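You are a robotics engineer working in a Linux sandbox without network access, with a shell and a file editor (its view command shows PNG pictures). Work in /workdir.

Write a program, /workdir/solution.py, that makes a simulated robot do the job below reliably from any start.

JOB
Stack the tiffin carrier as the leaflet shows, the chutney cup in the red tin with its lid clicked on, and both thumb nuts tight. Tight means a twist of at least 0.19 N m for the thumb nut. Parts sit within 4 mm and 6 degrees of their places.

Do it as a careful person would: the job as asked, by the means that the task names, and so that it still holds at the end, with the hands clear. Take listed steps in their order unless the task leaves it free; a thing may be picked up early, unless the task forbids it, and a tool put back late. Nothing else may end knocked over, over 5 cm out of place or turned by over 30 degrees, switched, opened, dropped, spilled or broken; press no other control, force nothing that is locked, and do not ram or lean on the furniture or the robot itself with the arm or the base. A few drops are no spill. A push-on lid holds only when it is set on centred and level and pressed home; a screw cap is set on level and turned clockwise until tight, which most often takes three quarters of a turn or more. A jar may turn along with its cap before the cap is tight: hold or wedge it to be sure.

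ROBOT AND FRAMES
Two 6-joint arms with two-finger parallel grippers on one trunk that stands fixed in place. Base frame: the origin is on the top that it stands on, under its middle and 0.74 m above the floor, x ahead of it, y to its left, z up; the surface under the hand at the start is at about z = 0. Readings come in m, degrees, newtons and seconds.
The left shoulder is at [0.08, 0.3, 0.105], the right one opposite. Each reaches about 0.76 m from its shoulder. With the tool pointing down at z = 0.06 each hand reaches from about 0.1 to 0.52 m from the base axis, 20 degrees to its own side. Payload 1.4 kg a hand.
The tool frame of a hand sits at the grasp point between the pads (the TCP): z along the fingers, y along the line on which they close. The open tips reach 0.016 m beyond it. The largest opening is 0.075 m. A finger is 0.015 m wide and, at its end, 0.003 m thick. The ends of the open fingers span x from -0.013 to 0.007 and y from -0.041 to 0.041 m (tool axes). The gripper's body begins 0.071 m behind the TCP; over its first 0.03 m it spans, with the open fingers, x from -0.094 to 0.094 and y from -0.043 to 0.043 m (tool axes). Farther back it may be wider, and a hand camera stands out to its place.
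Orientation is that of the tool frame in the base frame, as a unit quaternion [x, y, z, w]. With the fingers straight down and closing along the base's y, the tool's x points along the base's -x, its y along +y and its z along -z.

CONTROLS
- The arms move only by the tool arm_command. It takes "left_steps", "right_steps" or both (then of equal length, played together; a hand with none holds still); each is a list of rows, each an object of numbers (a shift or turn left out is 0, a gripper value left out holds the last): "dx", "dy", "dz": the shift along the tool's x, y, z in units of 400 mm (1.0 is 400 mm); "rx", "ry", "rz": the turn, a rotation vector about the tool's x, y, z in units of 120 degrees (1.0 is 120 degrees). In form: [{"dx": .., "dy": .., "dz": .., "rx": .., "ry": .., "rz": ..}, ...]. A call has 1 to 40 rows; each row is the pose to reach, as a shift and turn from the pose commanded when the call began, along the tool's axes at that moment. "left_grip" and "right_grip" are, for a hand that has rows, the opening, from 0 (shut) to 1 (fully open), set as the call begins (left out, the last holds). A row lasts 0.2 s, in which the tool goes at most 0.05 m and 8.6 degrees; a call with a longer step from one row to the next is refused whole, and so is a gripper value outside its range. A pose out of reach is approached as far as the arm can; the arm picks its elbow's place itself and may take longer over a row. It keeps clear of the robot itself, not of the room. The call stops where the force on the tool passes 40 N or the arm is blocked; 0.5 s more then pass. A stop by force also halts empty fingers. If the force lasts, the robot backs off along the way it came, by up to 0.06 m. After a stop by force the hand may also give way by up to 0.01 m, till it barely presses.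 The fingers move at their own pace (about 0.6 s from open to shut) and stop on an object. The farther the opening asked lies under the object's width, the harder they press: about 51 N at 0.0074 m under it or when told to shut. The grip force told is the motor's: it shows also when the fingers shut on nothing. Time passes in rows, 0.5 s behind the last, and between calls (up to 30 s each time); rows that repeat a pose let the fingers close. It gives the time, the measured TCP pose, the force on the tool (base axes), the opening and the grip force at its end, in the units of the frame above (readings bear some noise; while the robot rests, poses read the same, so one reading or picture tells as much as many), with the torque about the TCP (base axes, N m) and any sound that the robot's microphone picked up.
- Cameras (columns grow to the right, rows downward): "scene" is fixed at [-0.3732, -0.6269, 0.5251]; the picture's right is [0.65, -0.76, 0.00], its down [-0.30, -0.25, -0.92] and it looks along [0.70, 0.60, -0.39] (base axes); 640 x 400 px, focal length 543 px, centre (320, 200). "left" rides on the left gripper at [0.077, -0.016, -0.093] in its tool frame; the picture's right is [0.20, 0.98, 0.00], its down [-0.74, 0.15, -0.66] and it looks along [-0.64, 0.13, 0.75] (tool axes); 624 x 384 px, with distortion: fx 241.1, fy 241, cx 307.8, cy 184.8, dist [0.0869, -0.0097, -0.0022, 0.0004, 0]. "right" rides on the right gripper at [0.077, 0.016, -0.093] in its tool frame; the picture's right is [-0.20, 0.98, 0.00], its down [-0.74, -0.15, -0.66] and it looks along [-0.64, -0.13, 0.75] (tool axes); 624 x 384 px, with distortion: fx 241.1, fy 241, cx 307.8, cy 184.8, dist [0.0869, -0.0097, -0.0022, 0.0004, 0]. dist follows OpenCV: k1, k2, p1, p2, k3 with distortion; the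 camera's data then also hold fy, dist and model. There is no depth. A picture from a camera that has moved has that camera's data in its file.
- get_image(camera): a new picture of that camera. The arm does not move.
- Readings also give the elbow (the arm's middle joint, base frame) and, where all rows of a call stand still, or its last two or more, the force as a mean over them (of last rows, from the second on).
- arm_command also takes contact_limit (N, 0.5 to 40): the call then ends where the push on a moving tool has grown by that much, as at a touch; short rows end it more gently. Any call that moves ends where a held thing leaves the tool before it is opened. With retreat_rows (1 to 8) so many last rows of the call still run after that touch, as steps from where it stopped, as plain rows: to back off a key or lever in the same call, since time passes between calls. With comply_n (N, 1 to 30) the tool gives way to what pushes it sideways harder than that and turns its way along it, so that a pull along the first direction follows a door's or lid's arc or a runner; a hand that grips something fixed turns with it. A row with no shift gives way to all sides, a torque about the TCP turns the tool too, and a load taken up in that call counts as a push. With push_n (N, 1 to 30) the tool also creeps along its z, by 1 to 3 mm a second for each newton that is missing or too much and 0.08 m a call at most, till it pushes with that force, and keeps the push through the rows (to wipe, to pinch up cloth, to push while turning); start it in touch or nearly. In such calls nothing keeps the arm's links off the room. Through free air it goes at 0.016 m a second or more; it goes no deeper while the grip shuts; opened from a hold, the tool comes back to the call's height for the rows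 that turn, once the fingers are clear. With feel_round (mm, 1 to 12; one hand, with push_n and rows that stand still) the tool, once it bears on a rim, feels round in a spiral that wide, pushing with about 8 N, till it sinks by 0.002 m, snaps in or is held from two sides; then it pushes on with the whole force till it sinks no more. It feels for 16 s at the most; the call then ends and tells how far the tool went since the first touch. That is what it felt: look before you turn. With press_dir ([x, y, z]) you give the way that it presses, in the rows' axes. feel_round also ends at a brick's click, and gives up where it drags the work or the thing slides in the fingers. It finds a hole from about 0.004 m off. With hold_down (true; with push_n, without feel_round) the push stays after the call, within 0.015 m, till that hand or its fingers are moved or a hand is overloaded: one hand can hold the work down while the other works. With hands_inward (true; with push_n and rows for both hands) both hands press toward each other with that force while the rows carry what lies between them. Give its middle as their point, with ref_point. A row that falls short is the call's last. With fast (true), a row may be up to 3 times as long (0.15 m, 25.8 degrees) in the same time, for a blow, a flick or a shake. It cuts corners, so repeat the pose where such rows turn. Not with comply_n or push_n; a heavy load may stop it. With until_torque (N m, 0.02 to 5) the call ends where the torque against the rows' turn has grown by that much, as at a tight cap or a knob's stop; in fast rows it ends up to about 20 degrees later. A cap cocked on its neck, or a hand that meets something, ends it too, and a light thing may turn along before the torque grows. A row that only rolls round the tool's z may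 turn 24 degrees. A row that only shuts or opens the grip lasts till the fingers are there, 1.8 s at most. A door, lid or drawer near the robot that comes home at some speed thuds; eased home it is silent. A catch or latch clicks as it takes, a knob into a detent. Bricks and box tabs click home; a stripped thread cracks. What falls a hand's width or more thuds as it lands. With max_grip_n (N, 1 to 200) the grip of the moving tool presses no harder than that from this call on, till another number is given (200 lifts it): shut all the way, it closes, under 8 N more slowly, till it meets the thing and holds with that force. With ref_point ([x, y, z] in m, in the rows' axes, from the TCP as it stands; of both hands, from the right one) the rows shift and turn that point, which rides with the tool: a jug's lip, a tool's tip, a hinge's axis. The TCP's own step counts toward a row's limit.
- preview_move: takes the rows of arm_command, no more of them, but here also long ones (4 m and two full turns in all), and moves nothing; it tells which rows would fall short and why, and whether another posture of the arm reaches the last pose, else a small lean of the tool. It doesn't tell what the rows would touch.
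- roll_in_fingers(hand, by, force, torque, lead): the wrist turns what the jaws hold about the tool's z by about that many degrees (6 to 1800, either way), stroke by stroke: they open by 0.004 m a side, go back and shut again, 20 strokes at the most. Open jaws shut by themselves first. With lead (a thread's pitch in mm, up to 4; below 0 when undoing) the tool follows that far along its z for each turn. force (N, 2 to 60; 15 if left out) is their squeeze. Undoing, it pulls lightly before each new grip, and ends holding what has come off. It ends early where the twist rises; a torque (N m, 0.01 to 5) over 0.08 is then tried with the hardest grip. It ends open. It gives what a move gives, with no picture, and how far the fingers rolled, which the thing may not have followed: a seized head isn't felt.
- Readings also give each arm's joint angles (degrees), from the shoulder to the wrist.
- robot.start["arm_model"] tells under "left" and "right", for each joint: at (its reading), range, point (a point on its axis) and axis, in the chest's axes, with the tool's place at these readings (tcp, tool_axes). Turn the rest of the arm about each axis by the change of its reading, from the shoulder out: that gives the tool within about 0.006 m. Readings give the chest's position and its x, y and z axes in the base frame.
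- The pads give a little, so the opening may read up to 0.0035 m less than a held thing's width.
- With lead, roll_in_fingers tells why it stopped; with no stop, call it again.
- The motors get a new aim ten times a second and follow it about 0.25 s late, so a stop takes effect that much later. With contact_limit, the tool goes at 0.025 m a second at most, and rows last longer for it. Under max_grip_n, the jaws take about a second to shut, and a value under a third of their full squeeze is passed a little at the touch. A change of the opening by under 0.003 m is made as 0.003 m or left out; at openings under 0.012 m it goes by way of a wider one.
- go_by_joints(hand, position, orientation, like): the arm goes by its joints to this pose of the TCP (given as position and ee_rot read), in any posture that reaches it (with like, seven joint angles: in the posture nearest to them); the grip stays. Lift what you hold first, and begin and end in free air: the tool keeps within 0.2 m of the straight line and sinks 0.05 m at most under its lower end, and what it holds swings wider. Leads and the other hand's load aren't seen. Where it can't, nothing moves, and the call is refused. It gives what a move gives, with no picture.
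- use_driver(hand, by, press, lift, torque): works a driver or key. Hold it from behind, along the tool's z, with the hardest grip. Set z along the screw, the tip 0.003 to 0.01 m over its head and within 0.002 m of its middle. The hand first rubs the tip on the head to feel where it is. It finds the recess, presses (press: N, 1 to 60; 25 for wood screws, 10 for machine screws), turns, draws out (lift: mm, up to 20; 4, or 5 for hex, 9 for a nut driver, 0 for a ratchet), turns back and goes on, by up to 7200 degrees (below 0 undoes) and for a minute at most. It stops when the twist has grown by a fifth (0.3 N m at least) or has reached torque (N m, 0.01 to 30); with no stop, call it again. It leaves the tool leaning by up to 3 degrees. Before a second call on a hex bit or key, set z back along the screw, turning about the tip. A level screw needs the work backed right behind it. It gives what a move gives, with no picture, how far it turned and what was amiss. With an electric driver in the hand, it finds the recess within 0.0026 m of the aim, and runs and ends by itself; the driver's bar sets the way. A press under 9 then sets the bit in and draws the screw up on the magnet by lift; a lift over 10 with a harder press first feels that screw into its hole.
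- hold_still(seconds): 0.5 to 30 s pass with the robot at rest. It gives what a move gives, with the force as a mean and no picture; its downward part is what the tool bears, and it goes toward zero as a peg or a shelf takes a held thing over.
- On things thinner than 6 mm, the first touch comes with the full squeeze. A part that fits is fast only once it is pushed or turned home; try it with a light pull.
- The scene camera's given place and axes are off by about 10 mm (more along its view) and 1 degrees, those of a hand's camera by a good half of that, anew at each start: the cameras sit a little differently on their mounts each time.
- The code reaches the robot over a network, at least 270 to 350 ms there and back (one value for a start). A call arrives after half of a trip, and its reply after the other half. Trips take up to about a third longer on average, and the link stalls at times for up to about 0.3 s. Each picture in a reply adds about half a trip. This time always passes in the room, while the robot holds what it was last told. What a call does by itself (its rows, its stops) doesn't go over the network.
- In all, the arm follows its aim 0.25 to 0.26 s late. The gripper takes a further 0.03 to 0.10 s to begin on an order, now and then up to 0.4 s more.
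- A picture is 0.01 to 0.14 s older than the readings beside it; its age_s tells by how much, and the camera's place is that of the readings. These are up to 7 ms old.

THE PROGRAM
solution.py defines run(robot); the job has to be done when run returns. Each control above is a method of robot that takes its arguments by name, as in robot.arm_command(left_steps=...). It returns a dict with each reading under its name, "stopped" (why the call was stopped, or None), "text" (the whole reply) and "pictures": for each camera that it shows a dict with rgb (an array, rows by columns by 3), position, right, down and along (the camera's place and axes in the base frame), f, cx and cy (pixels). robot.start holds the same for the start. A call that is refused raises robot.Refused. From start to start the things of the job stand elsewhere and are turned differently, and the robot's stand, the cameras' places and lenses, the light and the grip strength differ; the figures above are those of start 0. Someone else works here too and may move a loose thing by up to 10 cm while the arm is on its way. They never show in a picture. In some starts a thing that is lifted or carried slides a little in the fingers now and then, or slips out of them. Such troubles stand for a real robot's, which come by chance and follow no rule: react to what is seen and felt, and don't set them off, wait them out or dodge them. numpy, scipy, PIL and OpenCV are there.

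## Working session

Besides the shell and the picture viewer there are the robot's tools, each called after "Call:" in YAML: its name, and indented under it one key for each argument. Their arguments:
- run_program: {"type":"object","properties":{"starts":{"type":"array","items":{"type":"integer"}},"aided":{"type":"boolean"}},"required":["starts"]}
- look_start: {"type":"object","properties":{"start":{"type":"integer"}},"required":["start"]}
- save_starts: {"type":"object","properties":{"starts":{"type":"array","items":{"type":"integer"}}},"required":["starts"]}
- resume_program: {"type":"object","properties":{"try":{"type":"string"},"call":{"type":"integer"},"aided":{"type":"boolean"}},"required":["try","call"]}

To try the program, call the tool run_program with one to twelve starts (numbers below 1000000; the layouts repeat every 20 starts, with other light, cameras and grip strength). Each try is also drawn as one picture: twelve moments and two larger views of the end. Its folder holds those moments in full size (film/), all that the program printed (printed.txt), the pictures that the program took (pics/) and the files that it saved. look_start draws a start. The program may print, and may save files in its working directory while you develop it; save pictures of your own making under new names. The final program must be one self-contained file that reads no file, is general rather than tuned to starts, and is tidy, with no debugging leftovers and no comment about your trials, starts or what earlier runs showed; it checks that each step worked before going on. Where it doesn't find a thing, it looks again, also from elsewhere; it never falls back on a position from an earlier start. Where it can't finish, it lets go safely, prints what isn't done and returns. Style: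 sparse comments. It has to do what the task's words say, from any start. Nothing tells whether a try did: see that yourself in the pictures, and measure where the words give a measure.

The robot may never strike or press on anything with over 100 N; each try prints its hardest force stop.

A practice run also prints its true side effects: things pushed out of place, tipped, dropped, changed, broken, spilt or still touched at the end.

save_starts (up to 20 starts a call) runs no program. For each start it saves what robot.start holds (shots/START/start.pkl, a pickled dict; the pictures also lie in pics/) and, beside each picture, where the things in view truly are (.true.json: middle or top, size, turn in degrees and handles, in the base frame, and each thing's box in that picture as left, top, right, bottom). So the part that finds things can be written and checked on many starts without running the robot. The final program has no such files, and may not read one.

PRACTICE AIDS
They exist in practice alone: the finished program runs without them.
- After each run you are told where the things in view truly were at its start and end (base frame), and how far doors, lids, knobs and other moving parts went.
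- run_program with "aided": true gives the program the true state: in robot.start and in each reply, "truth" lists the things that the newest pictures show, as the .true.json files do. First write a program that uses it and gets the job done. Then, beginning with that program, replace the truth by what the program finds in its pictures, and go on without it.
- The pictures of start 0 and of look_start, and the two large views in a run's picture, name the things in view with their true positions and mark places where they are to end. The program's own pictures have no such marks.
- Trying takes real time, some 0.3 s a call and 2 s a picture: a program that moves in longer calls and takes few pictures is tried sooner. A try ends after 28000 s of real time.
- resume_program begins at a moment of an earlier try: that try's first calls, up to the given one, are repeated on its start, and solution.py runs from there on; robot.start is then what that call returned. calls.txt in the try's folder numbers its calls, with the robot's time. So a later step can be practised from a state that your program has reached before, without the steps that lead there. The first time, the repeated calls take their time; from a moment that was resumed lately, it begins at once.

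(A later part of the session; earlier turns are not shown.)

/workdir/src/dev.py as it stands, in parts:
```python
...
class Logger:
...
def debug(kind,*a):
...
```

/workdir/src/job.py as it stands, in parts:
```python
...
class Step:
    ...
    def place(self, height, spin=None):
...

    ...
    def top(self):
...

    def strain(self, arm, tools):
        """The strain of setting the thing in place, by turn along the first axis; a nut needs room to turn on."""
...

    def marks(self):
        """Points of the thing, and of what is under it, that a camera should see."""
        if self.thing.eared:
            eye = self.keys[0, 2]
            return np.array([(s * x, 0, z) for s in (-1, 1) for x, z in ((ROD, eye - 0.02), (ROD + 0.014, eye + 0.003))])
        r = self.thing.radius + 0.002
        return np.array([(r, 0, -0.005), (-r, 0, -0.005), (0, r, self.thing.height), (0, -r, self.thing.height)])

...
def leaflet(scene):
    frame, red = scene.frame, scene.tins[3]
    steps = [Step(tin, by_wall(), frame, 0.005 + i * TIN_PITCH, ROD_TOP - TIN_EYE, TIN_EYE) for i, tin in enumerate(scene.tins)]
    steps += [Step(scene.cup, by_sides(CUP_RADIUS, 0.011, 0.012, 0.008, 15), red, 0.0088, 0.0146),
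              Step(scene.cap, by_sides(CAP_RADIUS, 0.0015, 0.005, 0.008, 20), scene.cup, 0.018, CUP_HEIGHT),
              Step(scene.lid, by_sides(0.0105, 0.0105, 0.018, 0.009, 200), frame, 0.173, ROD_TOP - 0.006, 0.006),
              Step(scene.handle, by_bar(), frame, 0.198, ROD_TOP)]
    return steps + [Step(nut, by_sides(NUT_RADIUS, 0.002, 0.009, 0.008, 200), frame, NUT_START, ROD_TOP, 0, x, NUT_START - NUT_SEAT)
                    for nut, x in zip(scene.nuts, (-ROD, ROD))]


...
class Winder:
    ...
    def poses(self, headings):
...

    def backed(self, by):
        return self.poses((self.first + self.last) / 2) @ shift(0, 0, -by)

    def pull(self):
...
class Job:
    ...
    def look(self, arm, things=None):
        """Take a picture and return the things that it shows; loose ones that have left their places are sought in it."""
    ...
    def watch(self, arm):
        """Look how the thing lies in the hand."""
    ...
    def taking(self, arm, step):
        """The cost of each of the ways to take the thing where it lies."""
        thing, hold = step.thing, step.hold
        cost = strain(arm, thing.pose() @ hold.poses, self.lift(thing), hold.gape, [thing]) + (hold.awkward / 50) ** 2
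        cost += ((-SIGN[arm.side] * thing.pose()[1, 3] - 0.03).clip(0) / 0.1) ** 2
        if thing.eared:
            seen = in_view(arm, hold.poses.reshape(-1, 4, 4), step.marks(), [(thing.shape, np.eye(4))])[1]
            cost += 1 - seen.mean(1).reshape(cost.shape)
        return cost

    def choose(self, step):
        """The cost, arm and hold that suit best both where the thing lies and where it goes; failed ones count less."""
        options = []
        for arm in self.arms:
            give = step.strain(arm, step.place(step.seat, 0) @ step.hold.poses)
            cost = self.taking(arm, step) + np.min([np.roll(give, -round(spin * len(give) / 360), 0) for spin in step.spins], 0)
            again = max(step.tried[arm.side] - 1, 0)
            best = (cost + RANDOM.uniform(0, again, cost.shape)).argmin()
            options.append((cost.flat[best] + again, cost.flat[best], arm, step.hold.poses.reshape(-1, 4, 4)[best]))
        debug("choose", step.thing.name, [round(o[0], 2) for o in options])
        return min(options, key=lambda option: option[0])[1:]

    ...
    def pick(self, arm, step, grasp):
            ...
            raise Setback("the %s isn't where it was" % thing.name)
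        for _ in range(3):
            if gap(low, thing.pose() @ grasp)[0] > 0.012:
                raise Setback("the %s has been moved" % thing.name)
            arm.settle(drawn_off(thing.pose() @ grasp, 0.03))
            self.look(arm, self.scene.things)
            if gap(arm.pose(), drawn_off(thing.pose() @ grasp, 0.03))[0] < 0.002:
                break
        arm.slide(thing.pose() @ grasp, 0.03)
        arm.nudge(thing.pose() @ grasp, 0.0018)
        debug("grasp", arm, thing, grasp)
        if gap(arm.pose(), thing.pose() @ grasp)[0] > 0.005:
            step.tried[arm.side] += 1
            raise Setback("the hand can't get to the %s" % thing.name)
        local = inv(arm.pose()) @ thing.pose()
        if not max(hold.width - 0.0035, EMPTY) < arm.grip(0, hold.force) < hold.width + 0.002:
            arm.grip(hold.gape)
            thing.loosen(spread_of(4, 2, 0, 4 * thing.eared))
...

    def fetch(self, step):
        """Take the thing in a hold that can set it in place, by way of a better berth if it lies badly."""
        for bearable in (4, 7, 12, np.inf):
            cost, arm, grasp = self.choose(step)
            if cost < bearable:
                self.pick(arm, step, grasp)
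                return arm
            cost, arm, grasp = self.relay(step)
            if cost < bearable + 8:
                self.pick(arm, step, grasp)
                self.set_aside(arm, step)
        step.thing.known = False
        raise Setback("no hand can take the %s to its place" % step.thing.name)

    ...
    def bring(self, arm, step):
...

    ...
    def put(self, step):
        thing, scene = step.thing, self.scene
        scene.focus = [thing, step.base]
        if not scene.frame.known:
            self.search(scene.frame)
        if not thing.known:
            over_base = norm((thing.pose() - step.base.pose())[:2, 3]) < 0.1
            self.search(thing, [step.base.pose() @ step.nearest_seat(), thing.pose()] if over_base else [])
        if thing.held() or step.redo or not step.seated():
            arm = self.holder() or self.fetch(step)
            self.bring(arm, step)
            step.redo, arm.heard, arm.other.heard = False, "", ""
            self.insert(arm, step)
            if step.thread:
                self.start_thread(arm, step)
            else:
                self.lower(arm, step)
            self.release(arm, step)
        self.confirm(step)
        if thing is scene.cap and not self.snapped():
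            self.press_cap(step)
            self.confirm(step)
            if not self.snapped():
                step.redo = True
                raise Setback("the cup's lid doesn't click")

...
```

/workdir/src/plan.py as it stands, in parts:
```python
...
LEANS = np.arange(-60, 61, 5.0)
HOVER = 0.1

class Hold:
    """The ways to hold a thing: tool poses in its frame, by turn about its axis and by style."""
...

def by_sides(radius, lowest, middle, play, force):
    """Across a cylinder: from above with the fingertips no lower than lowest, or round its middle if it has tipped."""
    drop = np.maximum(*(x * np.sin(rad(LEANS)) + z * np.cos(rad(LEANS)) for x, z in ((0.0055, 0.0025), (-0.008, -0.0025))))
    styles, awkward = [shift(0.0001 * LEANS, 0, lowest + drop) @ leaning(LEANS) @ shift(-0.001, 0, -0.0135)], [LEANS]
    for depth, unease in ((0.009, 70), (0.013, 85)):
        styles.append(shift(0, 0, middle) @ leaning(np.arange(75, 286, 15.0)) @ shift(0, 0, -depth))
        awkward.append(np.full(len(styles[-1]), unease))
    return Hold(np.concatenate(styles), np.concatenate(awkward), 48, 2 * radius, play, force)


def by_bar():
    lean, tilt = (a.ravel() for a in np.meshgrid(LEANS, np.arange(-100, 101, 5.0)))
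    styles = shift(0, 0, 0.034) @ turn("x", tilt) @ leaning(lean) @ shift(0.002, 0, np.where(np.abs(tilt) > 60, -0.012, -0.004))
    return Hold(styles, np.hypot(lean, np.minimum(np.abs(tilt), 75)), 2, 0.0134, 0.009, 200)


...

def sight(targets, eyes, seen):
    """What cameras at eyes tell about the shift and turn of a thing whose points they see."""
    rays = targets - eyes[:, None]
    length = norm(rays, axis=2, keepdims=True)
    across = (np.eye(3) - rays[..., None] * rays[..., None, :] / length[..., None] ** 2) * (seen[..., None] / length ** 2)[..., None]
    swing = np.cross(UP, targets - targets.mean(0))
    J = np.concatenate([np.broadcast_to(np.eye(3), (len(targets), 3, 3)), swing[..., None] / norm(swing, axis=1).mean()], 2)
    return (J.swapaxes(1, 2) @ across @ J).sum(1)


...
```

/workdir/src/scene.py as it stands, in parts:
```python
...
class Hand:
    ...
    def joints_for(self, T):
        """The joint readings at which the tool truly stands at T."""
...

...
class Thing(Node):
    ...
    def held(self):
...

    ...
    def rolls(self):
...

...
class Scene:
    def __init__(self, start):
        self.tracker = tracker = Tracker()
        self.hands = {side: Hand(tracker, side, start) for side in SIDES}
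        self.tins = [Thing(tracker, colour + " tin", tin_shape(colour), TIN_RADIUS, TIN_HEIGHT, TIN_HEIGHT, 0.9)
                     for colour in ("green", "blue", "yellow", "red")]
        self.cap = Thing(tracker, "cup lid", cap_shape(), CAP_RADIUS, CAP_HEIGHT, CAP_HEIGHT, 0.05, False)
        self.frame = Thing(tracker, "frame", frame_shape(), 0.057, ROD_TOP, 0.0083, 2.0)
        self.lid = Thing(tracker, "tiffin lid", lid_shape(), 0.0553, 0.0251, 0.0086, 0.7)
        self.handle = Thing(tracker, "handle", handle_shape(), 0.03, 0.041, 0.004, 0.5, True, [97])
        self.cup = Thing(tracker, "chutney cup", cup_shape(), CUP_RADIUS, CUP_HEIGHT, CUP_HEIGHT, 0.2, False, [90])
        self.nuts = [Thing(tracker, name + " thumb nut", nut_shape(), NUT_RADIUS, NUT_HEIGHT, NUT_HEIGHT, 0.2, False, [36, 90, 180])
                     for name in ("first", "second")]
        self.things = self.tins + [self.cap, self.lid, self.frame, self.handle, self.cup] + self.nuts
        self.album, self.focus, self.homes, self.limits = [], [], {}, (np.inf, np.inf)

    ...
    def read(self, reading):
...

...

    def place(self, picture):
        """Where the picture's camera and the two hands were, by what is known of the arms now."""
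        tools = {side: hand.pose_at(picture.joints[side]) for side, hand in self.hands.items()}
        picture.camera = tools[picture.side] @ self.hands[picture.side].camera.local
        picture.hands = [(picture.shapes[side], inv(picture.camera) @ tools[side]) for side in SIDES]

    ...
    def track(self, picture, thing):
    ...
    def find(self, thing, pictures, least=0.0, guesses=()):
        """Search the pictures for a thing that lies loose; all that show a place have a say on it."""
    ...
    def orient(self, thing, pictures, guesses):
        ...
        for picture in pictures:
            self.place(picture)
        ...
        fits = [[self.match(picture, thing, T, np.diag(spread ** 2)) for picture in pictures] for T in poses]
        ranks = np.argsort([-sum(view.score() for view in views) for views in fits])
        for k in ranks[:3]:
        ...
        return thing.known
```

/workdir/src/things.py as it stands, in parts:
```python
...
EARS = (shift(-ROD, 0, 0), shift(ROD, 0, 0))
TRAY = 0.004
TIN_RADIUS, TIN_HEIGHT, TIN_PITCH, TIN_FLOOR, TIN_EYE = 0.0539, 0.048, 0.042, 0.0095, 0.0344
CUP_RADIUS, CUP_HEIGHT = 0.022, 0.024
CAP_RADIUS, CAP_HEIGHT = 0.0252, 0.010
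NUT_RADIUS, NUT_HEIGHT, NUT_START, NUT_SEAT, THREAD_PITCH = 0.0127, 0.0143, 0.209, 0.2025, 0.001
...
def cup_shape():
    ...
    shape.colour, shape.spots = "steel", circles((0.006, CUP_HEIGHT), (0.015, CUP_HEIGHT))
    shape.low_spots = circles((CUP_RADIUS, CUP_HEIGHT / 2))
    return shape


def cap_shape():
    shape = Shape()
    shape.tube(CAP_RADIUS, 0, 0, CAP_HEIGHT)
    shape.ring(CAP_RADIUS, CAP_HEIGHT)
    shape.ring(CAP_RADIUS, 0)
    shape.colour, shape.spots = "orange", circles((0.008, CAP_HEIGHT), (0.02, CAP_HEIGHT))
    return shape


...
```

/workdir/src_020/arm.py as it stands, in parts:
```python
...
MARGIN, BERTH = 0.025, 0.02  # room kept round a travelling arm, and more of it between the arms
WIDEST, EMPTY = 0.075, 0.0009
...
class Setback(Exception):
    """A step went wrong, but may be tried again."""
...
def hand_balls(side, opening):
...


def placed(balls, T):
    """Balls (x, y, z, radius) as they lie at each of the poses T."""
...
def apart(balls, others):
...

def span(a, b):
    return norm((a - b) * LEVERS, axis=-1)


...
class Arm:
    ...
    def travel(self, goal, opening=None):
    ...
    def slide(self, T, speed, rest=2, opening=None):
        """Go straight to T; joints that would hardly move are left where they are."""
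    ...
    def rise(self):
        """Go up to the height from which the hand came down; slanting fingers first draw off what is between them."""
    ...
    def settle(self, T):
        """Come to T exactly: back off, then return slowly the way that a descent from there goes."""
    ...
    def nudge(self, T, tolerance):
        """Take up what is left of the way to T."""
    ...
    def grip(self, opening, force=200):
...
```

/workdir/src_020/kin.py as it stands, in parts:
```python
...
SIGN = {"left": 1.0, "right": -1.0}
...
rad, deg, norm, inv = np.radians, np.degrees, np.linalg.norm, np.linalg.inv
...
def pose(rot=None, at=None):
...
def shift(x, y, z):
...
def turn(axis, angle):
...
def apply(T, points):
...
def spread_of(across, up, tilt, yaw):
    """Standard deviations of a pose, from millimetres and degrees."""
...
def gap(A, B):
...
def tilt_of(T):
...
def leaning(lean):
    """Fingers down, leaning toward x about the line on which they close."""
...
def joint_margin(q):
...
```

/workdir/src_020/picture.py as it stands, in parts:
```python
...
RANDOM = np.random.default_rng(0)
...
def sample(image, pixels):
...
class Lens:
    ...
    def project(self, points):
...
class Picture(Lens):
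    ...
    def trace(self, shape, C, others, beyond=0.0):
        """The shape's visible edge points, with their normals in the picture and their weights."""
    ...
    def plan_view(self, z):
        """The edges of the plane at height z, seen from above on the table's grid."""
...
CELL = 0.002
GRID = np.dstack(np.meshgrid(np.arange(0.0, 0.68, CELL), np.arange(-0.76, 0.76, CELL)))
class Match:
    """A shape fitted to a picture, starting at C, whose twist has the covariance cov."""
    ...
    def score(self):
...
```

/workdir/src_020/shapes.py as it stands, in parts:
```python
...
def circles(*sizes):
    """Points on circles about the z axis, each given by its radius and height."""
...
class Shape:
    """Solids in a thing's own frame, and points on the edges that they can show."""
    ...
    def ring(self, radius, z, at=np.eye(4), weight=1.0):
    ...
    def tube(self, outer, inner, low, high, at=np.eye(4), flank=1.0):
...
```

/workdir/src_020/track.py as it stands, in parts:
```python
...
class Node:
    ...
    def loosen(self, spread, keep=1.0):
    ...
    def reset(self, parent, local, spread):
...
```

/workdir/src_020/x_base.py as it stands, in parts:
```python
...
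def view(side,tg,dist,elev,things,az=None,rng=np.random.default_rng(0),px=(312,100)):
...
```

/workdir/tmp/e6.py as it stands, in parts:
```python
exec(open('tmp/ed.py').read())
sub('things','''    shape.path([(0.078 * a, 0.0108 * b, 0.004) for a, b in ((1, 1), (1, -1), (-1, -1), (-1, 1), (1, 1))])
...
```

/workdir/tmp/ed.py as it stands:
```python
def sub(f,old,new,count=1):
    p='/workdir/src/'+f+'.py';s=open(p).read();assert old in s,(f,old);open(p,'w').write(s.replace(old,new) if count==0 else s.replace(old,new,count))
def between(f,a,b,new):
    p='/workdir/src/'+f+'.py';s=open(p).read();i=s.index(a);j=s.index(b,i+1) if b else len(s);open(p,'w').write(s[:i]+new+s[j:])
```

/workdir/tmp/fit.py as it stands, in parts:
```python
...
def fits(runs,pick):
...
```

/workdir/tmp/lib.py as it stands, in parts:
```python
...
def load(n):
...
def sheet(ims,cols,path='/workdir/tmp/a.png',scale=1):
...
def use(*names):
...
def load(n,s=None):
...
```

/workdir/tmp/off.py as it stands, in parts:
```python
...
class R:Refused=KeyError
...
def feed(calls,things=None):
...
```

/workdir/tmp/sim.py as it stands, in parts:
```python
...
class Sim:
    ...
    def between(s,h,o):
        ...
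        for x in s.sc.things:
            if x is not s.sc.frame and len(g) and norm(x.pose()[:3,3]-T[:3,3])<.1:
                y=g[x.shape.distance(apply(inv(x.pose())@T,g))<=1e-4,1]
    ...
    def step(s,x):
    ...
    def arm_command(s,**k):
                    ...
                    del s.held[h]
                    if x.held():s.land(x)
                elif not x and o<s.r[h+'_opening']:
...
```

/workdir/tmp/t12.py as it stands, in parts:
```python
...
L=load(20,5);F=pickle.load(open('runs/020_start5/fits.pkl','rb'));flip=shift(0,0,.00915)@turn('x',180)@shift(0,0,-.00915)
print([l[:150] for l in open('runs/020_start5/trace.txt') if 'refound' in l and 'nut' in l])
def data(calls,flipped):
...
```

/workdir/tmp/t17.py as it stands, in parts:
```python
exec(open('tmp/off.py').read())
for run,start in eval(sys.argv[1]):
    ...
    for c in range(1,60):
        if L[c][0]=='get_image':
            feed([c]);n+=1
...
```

```bash
cd /workdir && grep -E "setback|refound|grasp|SNAP" runs/020_start5/trace.txt | sed -E 's/ +/ /g' | cut -c1-170 | awk '$1>150 && $1<310' | head -40; cat > tmp/t18.py <<'EOF'
exec(open('tmp/off.py').read())
L=load(20,5);r=R();r.start=L[0][2];LG=Logger(r);JOB=Job(LG);sc=JOB.scene;n=0
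for c in range(1,60):
    if L[c][0]=='get_image':
        feed([c]);n+=1
        for t in sc.tins+[sc.lid,sc.frame]:
            if not t.known and sc.find(t,sc.album[-1:],.7):sc.track(sc.album[-1],t)
        if n==12:break
ims=[]
for end in(51,92,146,166,197,216,242,302,323,417):
    cs=[c for c in range(end+1) if L[c][0]=='get_image'][-3:];feed(cs,sc.tins+[sc.frame]);P=sc.album[-3:]
    for p in P:sc.place(p)
    t=[t for c in cs for t in L[c][2]['truth'] if t['name']=='thumb nut'];est_=[l for l in open('runs/020_start5/trace.txt') if 'refound' in l and int(l.split()[0])==end][0]
    x,y=np.array(est_.split('[')[1].split(']')[0].split()[:2],float)/1000;u,v=int(x/CELL),int((y+.76)/CELL);h=35
    pts=apply(inv(P[0].camera),np.dstack([GRID,np.full(GRID.shape[:2],.012)])).astype(np.float32);top=sample(P[0].rgb,P[0].project(pts))
    M=np.median([p.plan_view(.012) for p in P],0).max(0).clip(0)
    a=cv2.resize(top[v-h:v+h,u-h:u+h].astype(np.uint8),(280,280));b=cv2.resize((M[v-h:v+h,u-h:u+h]*4).clip(0,255).astype(np.uint8),(280,280),interpolation=0);ims.append(np.r_[a,np.dstack([b]*3)])
sheet(ims,5)
EOF
export OMP_NUM_THREADS=1; python tmp/t18.py
```

```text
 151 513.5 grasp left first thumb nut off [ 0.3 1.1 0.4 -0.1 0.1 0.1] lean 30 open 41.0 [223.2 140.6 5.9 0. 1.9] [223, 140, 4, 19, -79, 0]
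 158 533.9 SNAP drop first thumb nut 158
 166 560.3 refound first thumb nut [225. 106.8 14.1 -41.9 87.8] [229, 112, 0, 34, 139, 90]
 173 583.6 grasp left first thumb nut off [-0.4 -1.6 -1.7 0.5 0.1 -0. ] lean 90 open 41.0 [225.2 106.7 16.2 -42. 88.2] [229, 112, 0, 34, 139, 90]
 180 604.5 SNAP drop second thumb nut 180
 185 618.0 grasp left second thumb nut off [ 0.5 1. -0.4 -0.1 0.1 0.1] lean 40 open 41.7 [259.4 114.1 4.2 0. 0.3] [258, 114, 4, 19, -49, 0]
 191 635.9 SNAP drop second thumb nut 191
 197 650.6 refound second thumb nut [230.6 98. 16.4 130. 90.8] [236, 103, -1, 35, 131, 90]
 202 670.3 grasp left second thumb nut off [ 1.2 0.4 -0.6 -0.2 0.3 0.1] lean 90 open 41.0 [231.1 97.8 17.7 130. 90.9] [236, 103, -1, 35, 131, 90]
 209 692.2 SNAP drop second thumb nut 209
 216 715.7 refound second thumb nut [196.2 140.8 1. -0.1 2.1] [195, 140, 4, 19, -90, 180]
 226 756.0 grasp right second thumb nut off [ 0.1 -1.2 -1.1 0.1 0. -0.4] lean 35 open 41.7 [193.3 140.6 3.3 0. 6.9] [195, 140, 4, 19, -90, 180]
 233 774.7 SNAP drop second thumb nut 233
 242 803.7 refound second thumb nut [252.3 101.2 0.1 0.1 2.9] [252, 102, 4, 19, 178, 180]
 252 843.0 grasp right second thumb nut off [-5.3 3.5 -6.1 -0.7 -0.5 0.3] lean 35 open 41.3 [253. 101.7 0.5 0.1 2.7] [252, 102, 4, 19, 178, 180]
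 252 843.0 setback the hand can't get to the second thumb nut
 262 878.9 grasp left second thumb nut off [-1.7 -1. -1.5 0.2 0.1 -0.2] lean 40 open 41.0 [252.8 101.9 0.5 0.1 2.3] [252, 102, 4, 19, 178, 180]
 264 886.0 setback the fingers didn't get the second thumb nut
 272 906.0 grasp left second thumb nut off [-13.1 0.5 -0.6 -0.1 -2.9 0.5] lean 35 open 41.3 [256.3 99.8 0.8 0.1 2.6] [256, 101, 4, 19, -179, 180]
 272 906.0 setback the hand can't get to the second thumb nut
 280 938.1 grasp right second thumb nut off [-0.4 -0.7 -1.5 -0. 0.1 -0.2] lean 35 open 41.0 [256.3 100.1 1. 0.1 2.5] [256, 101, 4, 19, -179, 180]
 282 945.1 setback the fingers didn't get the second thumb nut
 290 964.5 grasp right second thumb nut off [-0.7 -0.6 0.6 0.3 -0.2 -0.2] lean 35 open 41.3 [258.3 101.4 2.2 0.2 6. ] [258, 103, 4, 19, -179, 180]
 294 982.0 setback it slipped out of the fingers
 302 1010.8 refound second thumb nut [299.5 51.9 10.7 -0. 4.2] [298, 53, 14, 30, 37, 178]
 304 1024.5 refound blue tin [218. 242. 4. -10. 0.] [215, 234, 3, 58, 169, 2]
 304 1024.5 refound red tin [340. 268. 4. -67.5 0. ] [334, 263, 3, 58, -70, 2]
 304 1024.5 refound cup lid [290. 202. 4. 0. 0.] [287, 196, 8, 20, -76, 2]
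 308 1040.7 grasp right second thumb nut off [-1.5 -0.6 -0.7 -0.2 -0. -0.2] lean 35 open 41.3 [298.5 51.5 10.1 -0.1 3.7] [298, 53, 14, 30, 37, 178]
```

View /workdir/tmp/a.png

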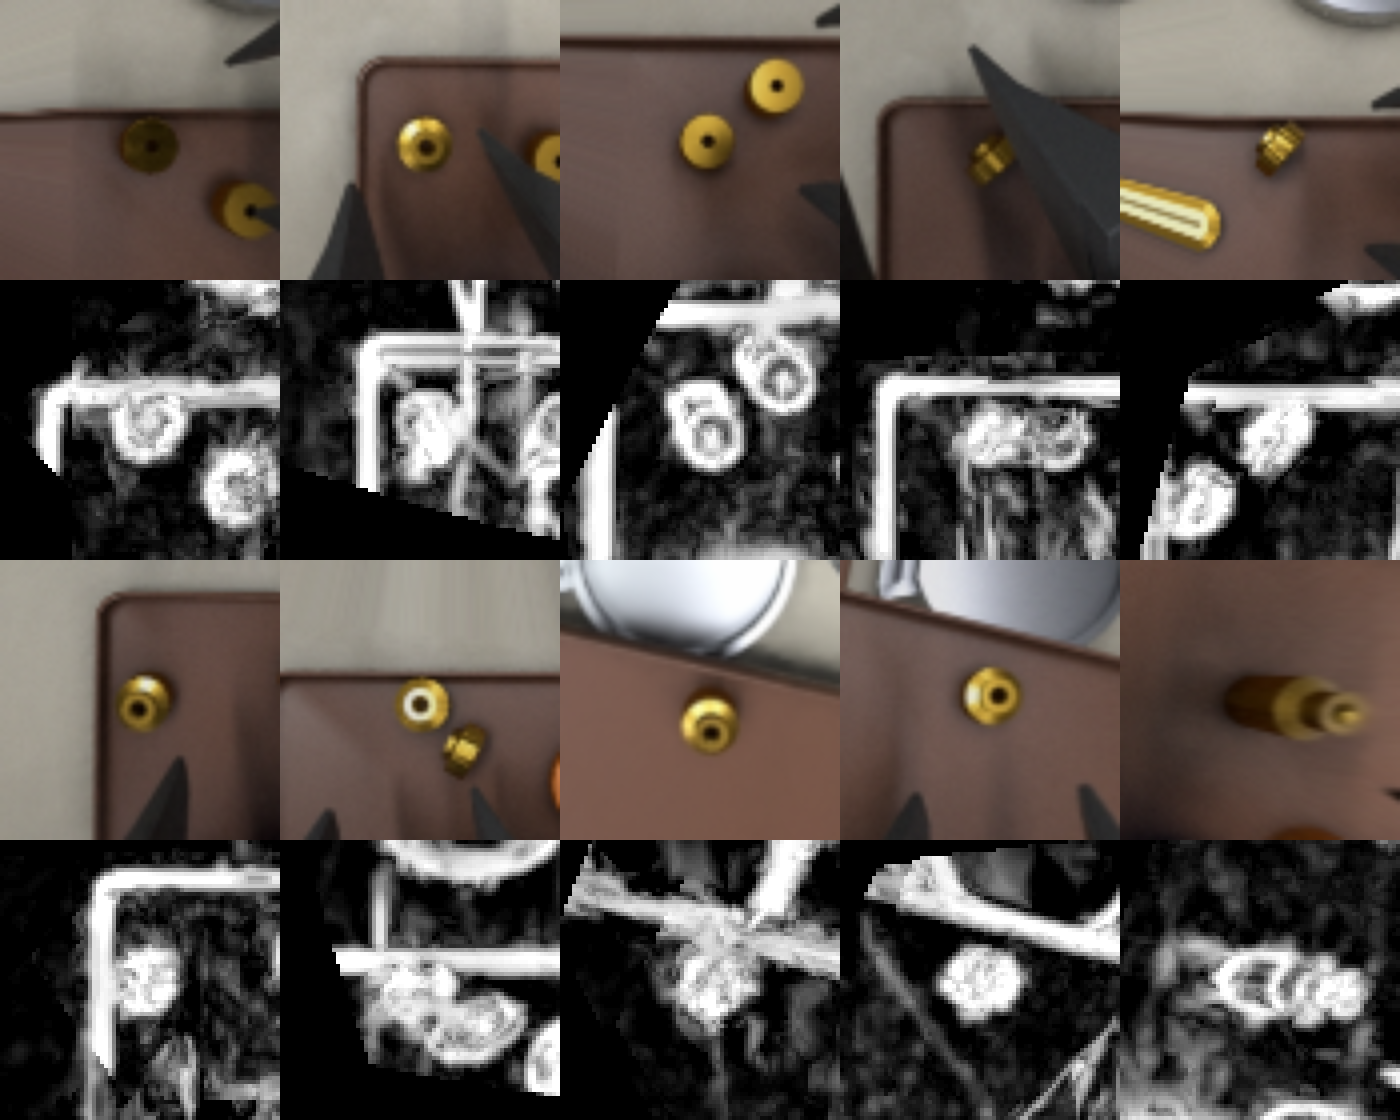

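```bash
cd /workdir && grep -E "refound (cup|chut)" runs/020_start6/trace.txt | sed -E 's/ +/ /g' | cut -c1-150; cat src/x5.py; cat > tmp/t19.py <<'EOF'
exec(open('tmp/lib.py').read());use('kin','shapes','things','picture')
L=load(20,6);F=pickle.load(open('runs/020_start6/fits.pkl','rb'));ims=[];D={0:[],1:[]}
for f in F:
    c=f['call']
    if f['name']=='cup lid' and f['n']>40 and L[c][0]=='get_image' and f['camera'] is not None and (f['camera']@f['C'])[2,3]<.02:
        t=[t for t in L[c][2]['truth'] if t['name']=='chutney cup lid']
        if t and (t[0]['tilt']>170 or t[0]['tilt']<8):D[int(t[0]['tilt']>90)].append(f)
print({k:[f['call'] for f in v] for k,v in D.items()});pickle.dump(D,open('tmp/caps.pkl','wb'))
for f in D[1][::len(D[1])//8+1]+D[0][::len(D[0])//4+1]:
    p=next(iter(L[f['call']][2]['pictures'].values()));p=Picture(dict(p,rgb=cv2.imdecode(p['rgb'],1)));u=p.project(apply(f['C'],[(0,0,.005)]))[0].astype(int);h=55
    ims.append(cv2.resize(np.pad(p.rgb.astype(np.uint8),((99,99),(99,99),(0,0)))[u[1]+99-h:u[1]+99+h,u[0]+99-h:u[0]+99+h],(275,275),interpolation=cv2.INTER_CUBIC))
sheet(ims,6)
EOF
python tmp/t19.py
```

```text
 106 329.9 refound cup lid [361.9 132. 8.7 0.9 20.8] [361, 127, -3, 31, -161, 22]
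 124 384.0 refound cup lid [377.9 119.4 1.3 0. 5.1] [378, 117, -3, 27, 42, 163]
 155 471.5 refound chutney cup [449.8 162.2 3.2 -0. 1.6] [450, 160, 4, 28, 58, 0]
 177 522.6 refound chutney cup [443.4 163. 2.3 0. 1.5] [443, 160, 4, 28, 73, 0]
 366 1074.8 refound chutney cup [495.3 207.5 2.1 -0. 1.3] [495, 205, 4, 28, 51, 0]
 373 1103.8 refound cup lid [377.1 168.6 5.2 0.1 1.1] [377, 168, 4, 14, 134, 180]

def drops(job,order,seed):
    rng=np.random.default_rng(seed);sc=job.scene;job.persist(job.survey)
    def take(st):
        sc.focus=[st.thing,sc.frame]
        if not st.thing.known:job.search(st.thing)
        arm=job.holder() or job.fetch(st)
        if st.thing.tumbled:
            job.bring(arm,st) if st.base is sc.frame else None
        return arm
    dead=set()
    for k in order:
        st=job.steps[k];t=st.thing
        if k in dead:continue
        snapshot('drop '+t.name)
        try:
            arm=job.persist(take,st);say('note HELD',t.name,est(t),tru(t))
            def go():
                F=sc.frame.pose()[:3,3];home=HOME.setdefault(k,t.pose()[:3,3].copy());way=unit((F-home)*(1,1,0))
                for _ in range(30):
                    p=home*(1,1,0)+way*rng.uniform(0,.02 if t.eared else .07)+(0,0,rng.uniform(.09,.15 if t.eared else .2))
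                    T=shift(*p)@turn('z',rng.uniform(0,360))@turn('x',rng.uniform(0,15 if t.eared else 60))@turn('z',rng.uniform(0,360))@inv(t.local)
                    if np.isfinite(strain(arm,T[None],0.01,.05,[t]))[0]:break
                else:T=raised(arm.pose(),.01)
                if norm((arm.other.pose()-T)[:2,3])<.25:arm.other.travel(arm.other.rest)
                arm.travel(arm.joints_for(T))
            job.persist(go);say('note DROP',t.name,est(t));t.lose();arm.grip(st.hold.gape+.01);LG.hold_still(seconds=1.5)
        except Unfinished as e:
            say('note FAILED',t.name,e,est(t),tru(t));dead.add(k)
            if job.holder():a=job.holder();t.lose();a.grip(.07)
            t.known=False
    for k in set(order)-dead:
        with suppress(Unfinished):job.persist(job.search,job.steps[k].thing)
HOME={}
def main(robot):
    global JOB,PROBE
    JOB=Job(robot);f=next(t for t in robot.start['truth'] if t['name']=='tiffin frame')['centre']
    def at(x,y):return abs(f[0]*1000-x)+abs(f[1]*1000-y)<6
    if at(286,-25):drops(JOB,[8]*7+[9]*9,1)
    elif at(312,12):drops(JOB,[7,7,7,5,5,5,4,4,4,6,6,0,0,0,8,8,8,8],2)
    else:PROBE=.6;JOB.run()
{0: [33, 86, 88, 90], 1: [373, 373, 373]}
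```

View /workdir/tmp/a.png

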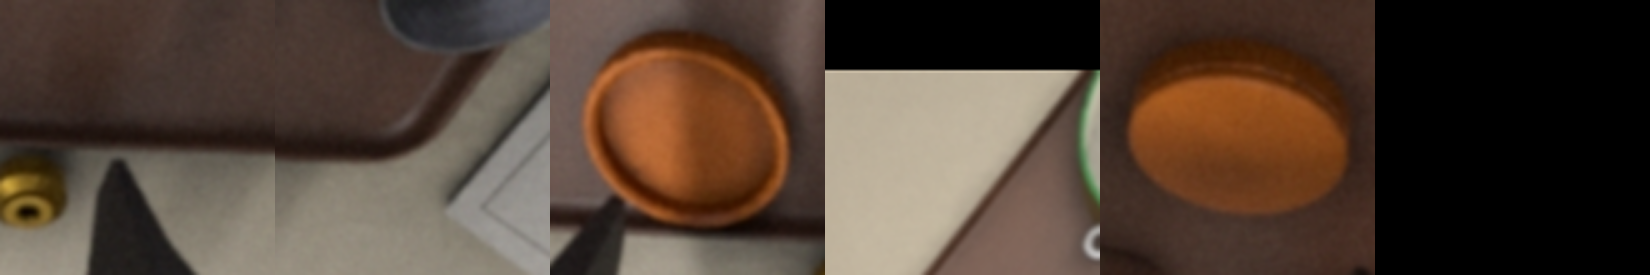

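```bash
cd /workdir && cat > tmp/t20.py <<'EOF'
exec(open('tmp/lib.py').read());use('kin','shapes','things','picture')
L=load(20,6);F=pickle.load(open('runs/020_start6/fits.pkl','rb'));flip=shift(0,0,.005)@turn('x',180)@shift(0,0,-.005)
def data(calls):
    D=[]
    for c in calls:
        f=[f for f in F if f['call']==c and f['name']=='cup lid' and f['n']>20]
        if f and L[c][0]=='get_image':
            p=next(iter(L[c][2]['pictures'].values()));D.append((c,Picture(dict(p,rgb=cv2.imdecode(p['rgb'],1))),f[-1]['C']))
    return D
def mk(r,z,w):
    s=Shape();s.tube(CAP_RADIUS,r,0,CAP_HEIGHT);s.tube(r,0,z,CAP_HEIGHT,flank=0);s.ring(CAP_RADIUS,CAP_HEIGHT);s.ring(CAP_RADIUS,0);s.ring(r,0)
    if w:s.ring(r,z,weight=w)
    return s
cov=np.diag(spread_of(3,4,5,.5)**2);DN=data([124,126,128,129,131,373]);UPR=data([33,86,88,90,106,108,110])
for r,z,w in((.0215,.007,0),(.022,.007,0),(.0225,.007,0),(.023,.007,0),(.0222,.006,.5),(.0222,.007,.5),(.0222,.008,.5)):
    s=mk(r,z,w);print(r,z,w,*[[(c,round(float(Match(p,s,C@flip,cov,[],hops=3).score()-Match(p,s,C,cov,[],hops=3).score()))) for c,p,C in D] for D in(DN,UPR)])
EOF
export OMP_NUM_THREADS=1; python tmp/t20.py; grep -n "def leaning" -A8 src/kin.py; grep -n "def tilt_of" -A4 src/kin.py; grep -n "def reset" -A10 src/track.py
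```

```text
0.0215 0.007 0 [(124, 13), (129, -6), (373, -1)] [(33, -5), (86, -15), (88, -18), (90, -18), (106, -18)]
0.022 0.007 0 [(124, 16), (129, -2), (373, -1)] [(33, -5), (86, -15), (88, -19), (90, -18), (106, -25)]
0.0225 0.007 0 [(124, 11), (129, 1), (373, -2)] [(33, -5), (86, -15), (88, -17), (90, -17), (106, -23)]
0.023 0.007 0 [(124, 2), (129, 3), (373, 0)] [(33, -5), (86, -15), (88, -14), (90, -13), (106, -20)]
0.0222 0.006 0.5 [(124, 22), (129, 3), (373, 0)] [(33, -6), (86, -20), (88, -22), (90, -22), (106, -30)]
0.0222 0.007 0.5 [(124, 21), (129, -3), (373, 3)] [(33, -4), (86, -19), (88, -22), (90, -21), (106, -27)]
0.0222 0.008 0.5 [(124, 15), (129, -3), (373, 2)] [(33, -4), (86, -18), (88, -22), (90, -22), (106, -26)]
99:def leaning(lean):
100-    """Fingers down, leaning toward x about the line on which they close."""
101-    return turn("y", 180 - lean)
102-
103-
104-# ---------------------------------------------------------------- arm kinematics
105-
106-UPPER_ARM, FOREARM, WRIST = 0.264, (-0.06, 0.0, 0.245), 0.074
107-WRIST_TO_TCP = np.array([0.044, 0.0, 0.166])
83:def tilt_of(T):
84-    return deg(np.arccos(np.clip(T[2, 2], -1, 1)))
85-
86-
87-def standing(x, y, z, yaw=0.0):
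34:    def reset(self, parent, local, spread):
35-        self.parent, self.local = parent, local
36-        self.loosen(spread, keep=0.0)
37-
38-    def attach(self, parent):
39-        A = np.eye(len(self.tracker.cov))
40-        local, A[self.slots] = self.seen_from(parent)
41-        self.parent, self.local, self.tracker.cov = parent, local, A @ self.tracker.cov @ A.T
42-
43-
44-class Linkage(Node):
```

```bash
cd /workdir && cat > tmp/e7.py <<'EOF'
exec(open('tmp/ed.py').read())
sub('things','''    shape.tube(CAP_RADIUS, 0, 0, CAP_HEIGHT)
    shape.ring(CAP_RADIUS, CAP_HEIGHT)
    shape.ring(CAP_RADIUS, 0)
''','''    shape.tube(CAP_RADIUS, 0.0222, 0, CAP_HEIGHT)
    shape.tube(0.023, 0, 0.0065, CAP_HEIGHT, flank=0)
    shape.ring(CAP_RADIUS, CAP_HEIGHT)
    shape.ring(CAP_RADIUS, 0)
    shape.ring(0.0222, 0)
    shape.ring(0.0222, 0.0065, weight=0.5)
''')
sub('things','''    shape.colour, shape.spots = "orange", circles((0.008, CAP_HEIGHT), (0.02, CAP_HEIGHT))
''','''    shape.colour, shape.spots = "orange", circles((0.008, CAP_HEIGHT), (0.02, CAP_HEIGHT))
    shape.low_spots = circles((0.008, 0.0065), (0.024, 0), (CAP_RADIUS, CAP_HEIGHT / 2))
''')
sub('things','''    shape.low_spots = circles((CUP_RADIUS, CUP_HEIGHT / 2))
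''','''    shape.low_spots = circles((CUP_RADIUS, CUP_HEIGHT / 2), (0.012, 0))
''')
sub('scene','CAP_HEIGHT, CAP_HEIGHT, 0.05, False)','CAP_HEIGHT, CAP_HEIGHT, 0.05, False, [180])')
sub('scene','0.2, False, [90])','0.2, False, [90, 180])')
sub('scene','[36, 90, 180]','[42, 90, 180]')
sub('scene','-sum(view.score() for view in views)','-sum(view.score() + 0.1 * view.amount for view in views)')
sub('scene','''    def place(self, picture):
''','''    def clutter(self, points):
        """For each point, whether the last pictures agree on an edge there, as of a tray's rim."""
        for picture in self.album[-3:]:
            self.place(picture)
        edges = np.median([picture.plan_view(RIM) for picture in self.album[-3:]], 0).max(0)
        u, v = np.moveaxis((points[..., :2] - GRID[0, 0]) / CELL, -1, 0)
        return (ndimage.map_coordinates(edges, (v, u), order=0) > 40) & (points[..., 2] < RIM + 0.008)

    def place(self, picture):
''')
sub('things','TRAY = 0.004','TRAY, RIM = 0.004, 0.012')
between('plan','def by_sides(','def by_bar','''def by_sides(radius, height, lowest, middle, play, force):
    """Across a cylinder: from either end with the fingertips no nearer to the other than lowest, or round its middle."""
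    drop = np.maximum(*(x * np.sin(rad(LEANS)) + z * np.cos(rad(LEANS)) for x, z in ((0.0055, 0.0025), (-0.008, -0.0025))))
    upright = shift(0.0001 * LEANS, 0, lowest + drop) @ leaning(LEANS) @ shift(-0.001, 0, -0.0135)
    styles, awkward = [upright, shift(0, 0, height) @ turn("x", 180) @ upright[::2]], [LEANS, LEANS[::2]]
    for depth, unease in ((0.009, 70), (0.013, 85)):
        styles.append(shift(0, 0, middle) @ leaning(np.arange(75, 286, 15.0)) @ shift(0, 0, -depth))
        awkward.append(np.full(len(styles[-1]), unease))
    return Hold(np.concatenate(styles), np.concatenate(awkward), 48, 2 * radius, play, force)


''')
sub('job','by_sides(CUP_RADIUS, 0.011','by_sides(CUP_RADIUS, CUP_HEIGHT, 0.011')
sub('job','by_sides(CAP_RADIUS, 0.0015','by_sides(CAP_RADIUS, CAP_HEIGHT, 0.0015')
sub('job','by_sides(0.0105, 0.0105','by_sides(0.0105, 0.0234, 0.0105')
sub('job','by_sides(NUT_RADIUS, 0.002','by_sides(NUT_RADIUS, NUT_HEIGHT, 0.002')
sub('job','''    def marks(self):
''','''    def from_below(self, grasps):
        return (grasps[..., 2, 2] > 0.35) & (not self.thing.eared)

    def marks(self):
''')
sub('job','''            cost += 1 - seen.mean(1).reshape(cost.shape)
        return cost
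''','''            cost += 1 - seen.mean(1).reshape(cost.shape)
        elif thing.tumbled or sum(step.tried.values()):
            tips = [(x, s * (hold.gape / 2 + y), 0.013) for x in (-0.008, -0.001, 0.006) for y in (-0.002, 0.001, 0.004) for s in (-1, 1)]
            cost += 8 * self.scene.clutter(apply(thing.pose() @ hold.poses, np.array(tips))).mean(-1)
        return cost

    def placing(self, arm, step):
        """The cost of setting the thing in place from each of the holds."""
        cost = step.strain(arm, step.place(step.seat, 0) @ step.hold.poses)
        return np.min([np.roll(cost, -round(spin * len(cost) / 360), 0) for spin in step.spins], 0)
''')
between('job','            give = step.strain(arm, step.place(step.seat, 0)','            again = max(','''            cost = self.taking(arm, step) + np.where(step.from_below(step.hold.poses), 4, self.placing(arm, step))
''')
between('job','''        arm.slide(thing.pose() @ grasp, 0.03)
        arm.nudge''','    def fetch(self','''        self.close_on(arm, step, grasp)
        arm.rise()
        self.watch(arm)
        debug("lifted", arm, thing, grasp)

    def close_on(self, arm, step, grasp):
        thing, hold = step.thing, step.hold
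        arm.slide(thing.pose() @ grasp, 0.03)
        arm.nudge(thing.pose() @ grasp, 0.0018)
        debug("grasp", arm, thing, grasp)
        if gap(arm.pose(), thing.pose() @ grasp)[0] > 0.005:
            step.tried[arm.side] += 1
            raise Setback("the hand can't get to the %s" % thing.name)
        local = inv(arm.pose()) @ thing.pose()
        if not max(hold.width - 0.0035, EMPTY) < arm.grip(0, hold.force) < hold.width + 0.002:
            arm.grip(hold.gape)
            thing.loosen(spread_of(4, 2, 0, 4 * thing.eared))
            raise Setback("the fingers didn't get the %s" % thing.name)
        thing.reset(arm.hand.tool, shift(0, (inv(grasp) - local)[1, 3], 0) @ local, spread_of(2, 2, 3, 3 if thing.eared else 0.3))

    def hand_over(self, giver, step):
        """Pass the thing to the other hand, which takes it the right way up; returns that hand."""
        taker, thing, hold = giver.other, step.thing, step.hold
        cost = np.minimum(self.placing(taker, step), 5) + (hold.awkward / 50) ** 2
        tool, grasp = meeting(giver, hold, np.where(hold.poses[..., 2, 2] < -0.4, cost, np.inf))
        debug("note meeting", np.round(tool[:3, 3], 2), round(180 - tilt_of(tool)), round(180 - tilt_of(grasp)))
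        taker.travel(taker.rest)
        giver.travel(giver.joints_for(tool))
        self.watch(giver)
        taker.travel(taker.joints_for(backed(thing.pose() @ grasp, STAND_OFF)), hold.gape)
        for _ in range(4):
            seen = thing in self.look(taker)
            self.watch(giver)
            if seen and gap(taker.pose(), backed(thing.pose() @ grasp, 0.03))[0] < 0.002:
                break
            taker.settle(backed(thing.pose() @ grasp, 0.03))
        try:
            self.close_on(taker, step, grasp)
            giver.grip(hold.gape)
        finally:
            for arm in self.arms:
                if not arm.held():
                    arm.slide(backed(arm.pose(), STAND_OFF), 0.04)
        self.watch(taker)
        debug("lifted", taker, thing, grasp)
        return taker

''')
sub('job','''            if cost < bearable:
''','''            if cost < bearable + 8 * step.thing.rolls():
''')
sub('job','''            self.bring(arm, step)
''','''            if step.from_below(inv(thing.local)):
                arm = self.hand_over(arm, step)
            self.bring(arm, step)
''')
sub('job','''    def backed(self, by):
        return self.poses((self.first + self.last) / 2) @ shift(0, 0, -by)
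''','''    def backed(self, by):
        return backed(self.poses((self.first + self.last) / 2), by)
''')
sub('arm','''def span(a, b):''','''def backed(T, by):
    return T @ shift(0, 0, -by)


def span(a, b):''')
sub('plan','HOVER = 0.1','HOVER, STAND_OFF = 0.1, 0.055')
sub('plan','''def sight(targets''','''def meeting(giver, hold, cost):
    """Where the giver can offer its load, and a hold of low cost in which the other hand can take it there."""
    taker, thing, grasps, n = giver.other, giver.held(), hold.poses.reshape(-1, 4, 4), 4000
    giving = placed(hand_balls(giver.side, hold.gape), inv(thing.local))
    giving = np.r_[giving, placed(hand_balls(giver.side, hold.width), inv(thing.local))]
    giving[:, 3] += 0.012 * (giving[:, 3] > 0.015)
    room = [apart(placed(hand_balls(taker.side, o), backed(grasps, d)), giving).min(1) for o, d in ((hold.width, 0), (hold.gape, 0.015))]
    room = np.minimum(*room)
    cost = np.where(room > 0, cost.ravel() + ((0.006 - room).clip(0) / 0.003) ** 2, np.inf)
    some = np.argsort(cost + RANDOM.uniform(0, 1.5, len(cost)))[:60]
    tools = turn("z", RANDOM.uniform(-120, 30, n) * SIGN[giver.side]) @ leaning(RANDOM.uniform(10, 120, n)) @ turn("z", RANDOM.uniform(-180, 180, n))
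    tools[:, :3, 3] = RANDOM.uniform((0.2, -0.25, 0.1), (0.45, 0.25, 0.36), (n, 3))
    offer = strain(giver, tools, 0, hold.gape) + 6 * tools[:, 2, 3]
    tools, offer = (values[np.argsort(offer)[:500]] for values in (tools, offer))
    total = offer[:, None] + cost[some] + strain(taker, (tools @ thing.local)[:, None] @ grasps[some], 0, hold.gape)
    for i, k in np.argwhere(np.isfinite(total))[np.argsort(total[np.isfinite(total)])][:600]:
        ends = ((giver, tools[i]), (taker, tools[i] @ thing.local @ grasps[some[k]]))
        q = [arm.hand.joints_for(np.array([backed(T, d) for d in (0, STAND_OFF / 2, STAND_OFF)])) for arm, T in ends]
        if all((joint_margin(way) > 5).all() and np.ptp(way, axis=0).max() < 30 for way in q):
            balls = [arm.balls(way, hold.gape, False) for (arm, _), way in zip(ends, q)]
            if min(giver.scene.room(b).min() for b in balls) > MARGIN and all(
                    apart(balls[j][2], balls[1 - j][0]).min() > BERTH for j in (0, 1)):
                return tools[i], grasps[some[k]]
    raise Setback("the hands can't meet")


def sight(targets''')
EOF
python tmp/e7.py
sed -i 's/if x is not s.sc.frame and len(g)/if x is not s.sc.frame and len(g)/; s/                    if x.held():s.land(x)/                    if x.held() and x not in s.held.values():s.land(x)/' tmp/sim.py
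sed -i 's/                elif x:$/                elif x and x.parent is H.tool:/' tmp/sim.py
export OMP_NUM_THREADS=1; (timeout 570 python tmp/sim.py "0,8,9,[drop(3,3,.0,.01)],3" "2,5,6,[drop(3,1,.0,.01)],5" > tmp/o1.txt 2>&1 &  timeout 570 python tmp/sim.py "3,9,10,[drop(3,3,.01,.0)],4" "4,4,5,[drop(3,2,.01,.0)],6"  > tmp/o2.txt 2>&1; wait); cat tmp/o1.txt tmp/o2.txt; grep -h "meeting\|choose\|bump" runs/999_start[3456]/trace.txt | head -40
```

```text
  ! Unfinished('no hand can take the first thumb nut to its place') ['persist:781']
L0 8-9 sim 663s cpu 245s bump 0 nuts [] placed [0] 
     SIM dropped first thumb nut [447.1 29.5 18.3 40. 180. ] 
     setback it slipped out of the fingers 
     refound first thumb nut [447.3 28.5 18.3 -0. 179. ] [447, 30, 18, 0, 40, 180] 
     relay first thumb nut [np.float64(inf), np.float64(inf)] 
     relay first thumb nut [np.float64(inf), np.float64(inf)] 
     relay first thumb nut [np.float64(inf), np.float64(inf)] 
     relay first thumb nut [np.float64(inf), np.float64(inf)] 
     setback no hand can take the first thumb nut to its place 
     refound first thumb nut [447.6 30.1 2.5 -0. 2.6] [447, 30, 18, 0, 40, 180] 
     relay first thumb nut [np.float64(inf), np.float64(inf)] 
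     relay first thumb nut [np.float64(inf), np.float64(inf)] 
     relay first thumb nut [np.float64(inf), np.float64(inf)] 
     relay first thumb nut [np.float64(inf), np.float64(inf)] 
     setback no hand can take the first thumb nut to its place
  ! Unfinished("the cup lid can't be found") ['persist:777', 'put:625', 'search:248']
L2 5-6 sim 363s cpu 58s bump 0 nuts [] placed [0] 
     SIM dropped cup lid [407.4 28.5 14. 40. 180. ] 
     setback it slipped out of the fingers
  ! Unfinished('no hand can take the second thumb nut to its place') ['persist:781']
L3 9-10 sim 185s cpu 102s bump 0 nuts [0] placed [0] 
     SIM dropped second thumb nut [373.4 -157.2 18.3 40. 180. ] 
     setback it slipped out of the fingers 
     refound second thumb nut [373.6 -158.4 0.1 -0. 0.8] [373, -157, 18, 0, 40, 180] 
     relay second thumb nut [np.float64(inf), np.float64(inf)] 
     relay second thumb nut [np.float64(inf), np.float64(inf)] 
     relay second thumb nut [np.float64(inf), np.float64(inf)] 
     relay second thumb nut [np.float64(inf), np.float64(inf)] 
     setback no hand can take the second thumb nut to its place 
     refound second thumb nut [374. -158.4 -0.4 -0. 0.8] [373, -157, 18, 0, 40, 180] 
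     relay second thumb nut [np.float64(inf), np.float64(inf)] 
     relay second thumb nut [np.float64(inf), np.float64(inf)] 
     relay second thumb nut [np.float64(inf), np.float64(inf)] 
     relay second thumb nut [np.float64(inf), np.float64(inf)] 
     setback no hand can take the second thumb nut to its place
  ! Unfinished('the chutney cup has been moved') ['persist:781']
L4 4-5 sim 482s cpu 119s bump -20 nuts [] placed [0] 
     SIM dropped chutney cup [276. -71.3 28. 40. 180. ] 
     setback it slipped out of the fingers 
     refound chutney cup [206.5 -409.9 20.1 -81.9 74.2] [276, -71, 28, 0, 40, 180] 
     relay chutney cup [np.float64(inf), np.float64(inf)] 
     relay chutney cup [np.float64(inf), np.float64(inf)] 
     relay chutney cup [np.float64(inf), np.float64(inf)] 
     relay chutney cup [np.float64(inf), np.float64(inf)] 
     setback no hand can take the chutney cup to its place 
     refound chutney cup [214.3 -494.1 23.1 -82.1 88.8] [276, -71, 28, 0, 40, 180] 
     setback the fingers didn't get the chutney cup 
     relay chutney cup [np.float64(inf), np.float64(12.48)] 
     refound chutney cup [174.4 -423.4 24.2 98. 79.7] [276, -71, 28, 0, 40, 180] 
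     setback the chutney cup has been moved 
     setback the fingers didn't get the chutney cup
   8   13.6 choose first thumb nut [np.float64(1.39), np.float64(3.77)]
  89  267.4 choose first thumb nut [np.float64(inf), np.float64(inf)]
  89  267.4 choose first thumb nut [np.float64(inf), np.float64(inf)]
  89  267.4 choose first thumb nut [np.float64(inf), np.float64(inf)]
  89  267.4 choose first thumb nut [np.float64(inf), np.float64(inf)]
  98  306.4 choose first thumb nut [np.float64(inf), np.float64(inf)]
  98  306.4 choose first thumb nut [np.float64(inf), np.float64(inf)]
  98  306.4 choose first thumb nut [np.float64(inf), np.float64(inf)]
  98  306.4 choose first thumb nut [np.float64(inf), np.float64(inf)]
 106  329.0 choose first thumb nut [np.float64(inf), np.float64(inf)]
 106  329.0 choose first thumb nut [np.float64(inf), np.float64(inf)]
 106  329.0 choose first thumb nut [np.float64(inf), np.float64(inf)]
 106  329.0 choose first thumb nut [np.float64(inf), np.float64(inf)]
 128  398.6 choose first thumb nut [np.float64(inf), np.float64(inf)]
 128  398.6 choose first thumb nut [np.float64(inf), np.float64(inf)]
 128  398.6 choose first thumb nut [np.float64(inf), np.float64(inf)]
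 128  398.6 choose first thumb nut [np.float64(inf), np.float64(inf)]
 142  446.6 choose first thumb nut [np.float64(inf), np.float64(inf)]
 142  446.6 choose first thumb nut [np.float64(inf), np.float64(inf)]
 142  446.6 choose first thumb nut [np.float64(inf), np.float64(inf)]
 142  446.6 choose first thumb nut [np.float64(inf), np.float64(inf)]
 205  661.6 choose first thumb nut [np.float64(inf), np.float64(inf)]
 205  661.6 choose first thumb nut [np.float64(inf), np.float64(inf)]
 205  661.6 choose first thumb nut [np.float64(inf), np.float64(inf)]
 205  661.6 choose first thumb nut [np.float64(inf), np.float64(inf)]
   8   13.6 choose second thumb nut [np.float64(6.63), np.float64(1.42)]
  28   66.8 choose second thumb nut [np.float64(inf), np.float64(inf)]
  28   66.8 choose second thumb nut [np.float64(inf), np.float64(inf)]
  28   66.8 choose second thumb nut [np.float64(inf), np.float64(inf)]
  28   66.8 choose second thumb nut [np.float64(inf), np.float64(inf)]
  36   86.2 choose second thumb nut [np.float64(inf), np.float64(inf)]
  36   86.2 choose second thumb nut [np.float64(inf), np.float64(inf)]
  36   86.2 choose second thumb nut [np.float64(inf), np.float64(inf)]
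  36   86.2 choose second thumb nut [np.float64(inf), np.float64(inf)]
  48  132.4 choose second thumb nut [np.float64(inf), np.float64(inf)]
  48  132.4 choose second thumb nut [np.float64(inf), np.float64(inf)]
  48  132.4 choose second thumb nut [np.float64(inf), np.float64(inf)]
  48  132.4 choose second thumb nut [np.float64(inf), np.float64(inf)]
  54  148.0 choose second thumb nut [np.float64(inf), np.float64(inf)]
  54  148.0 choose second thumb nut [np.float64(inf), np.float64(inf)]
```

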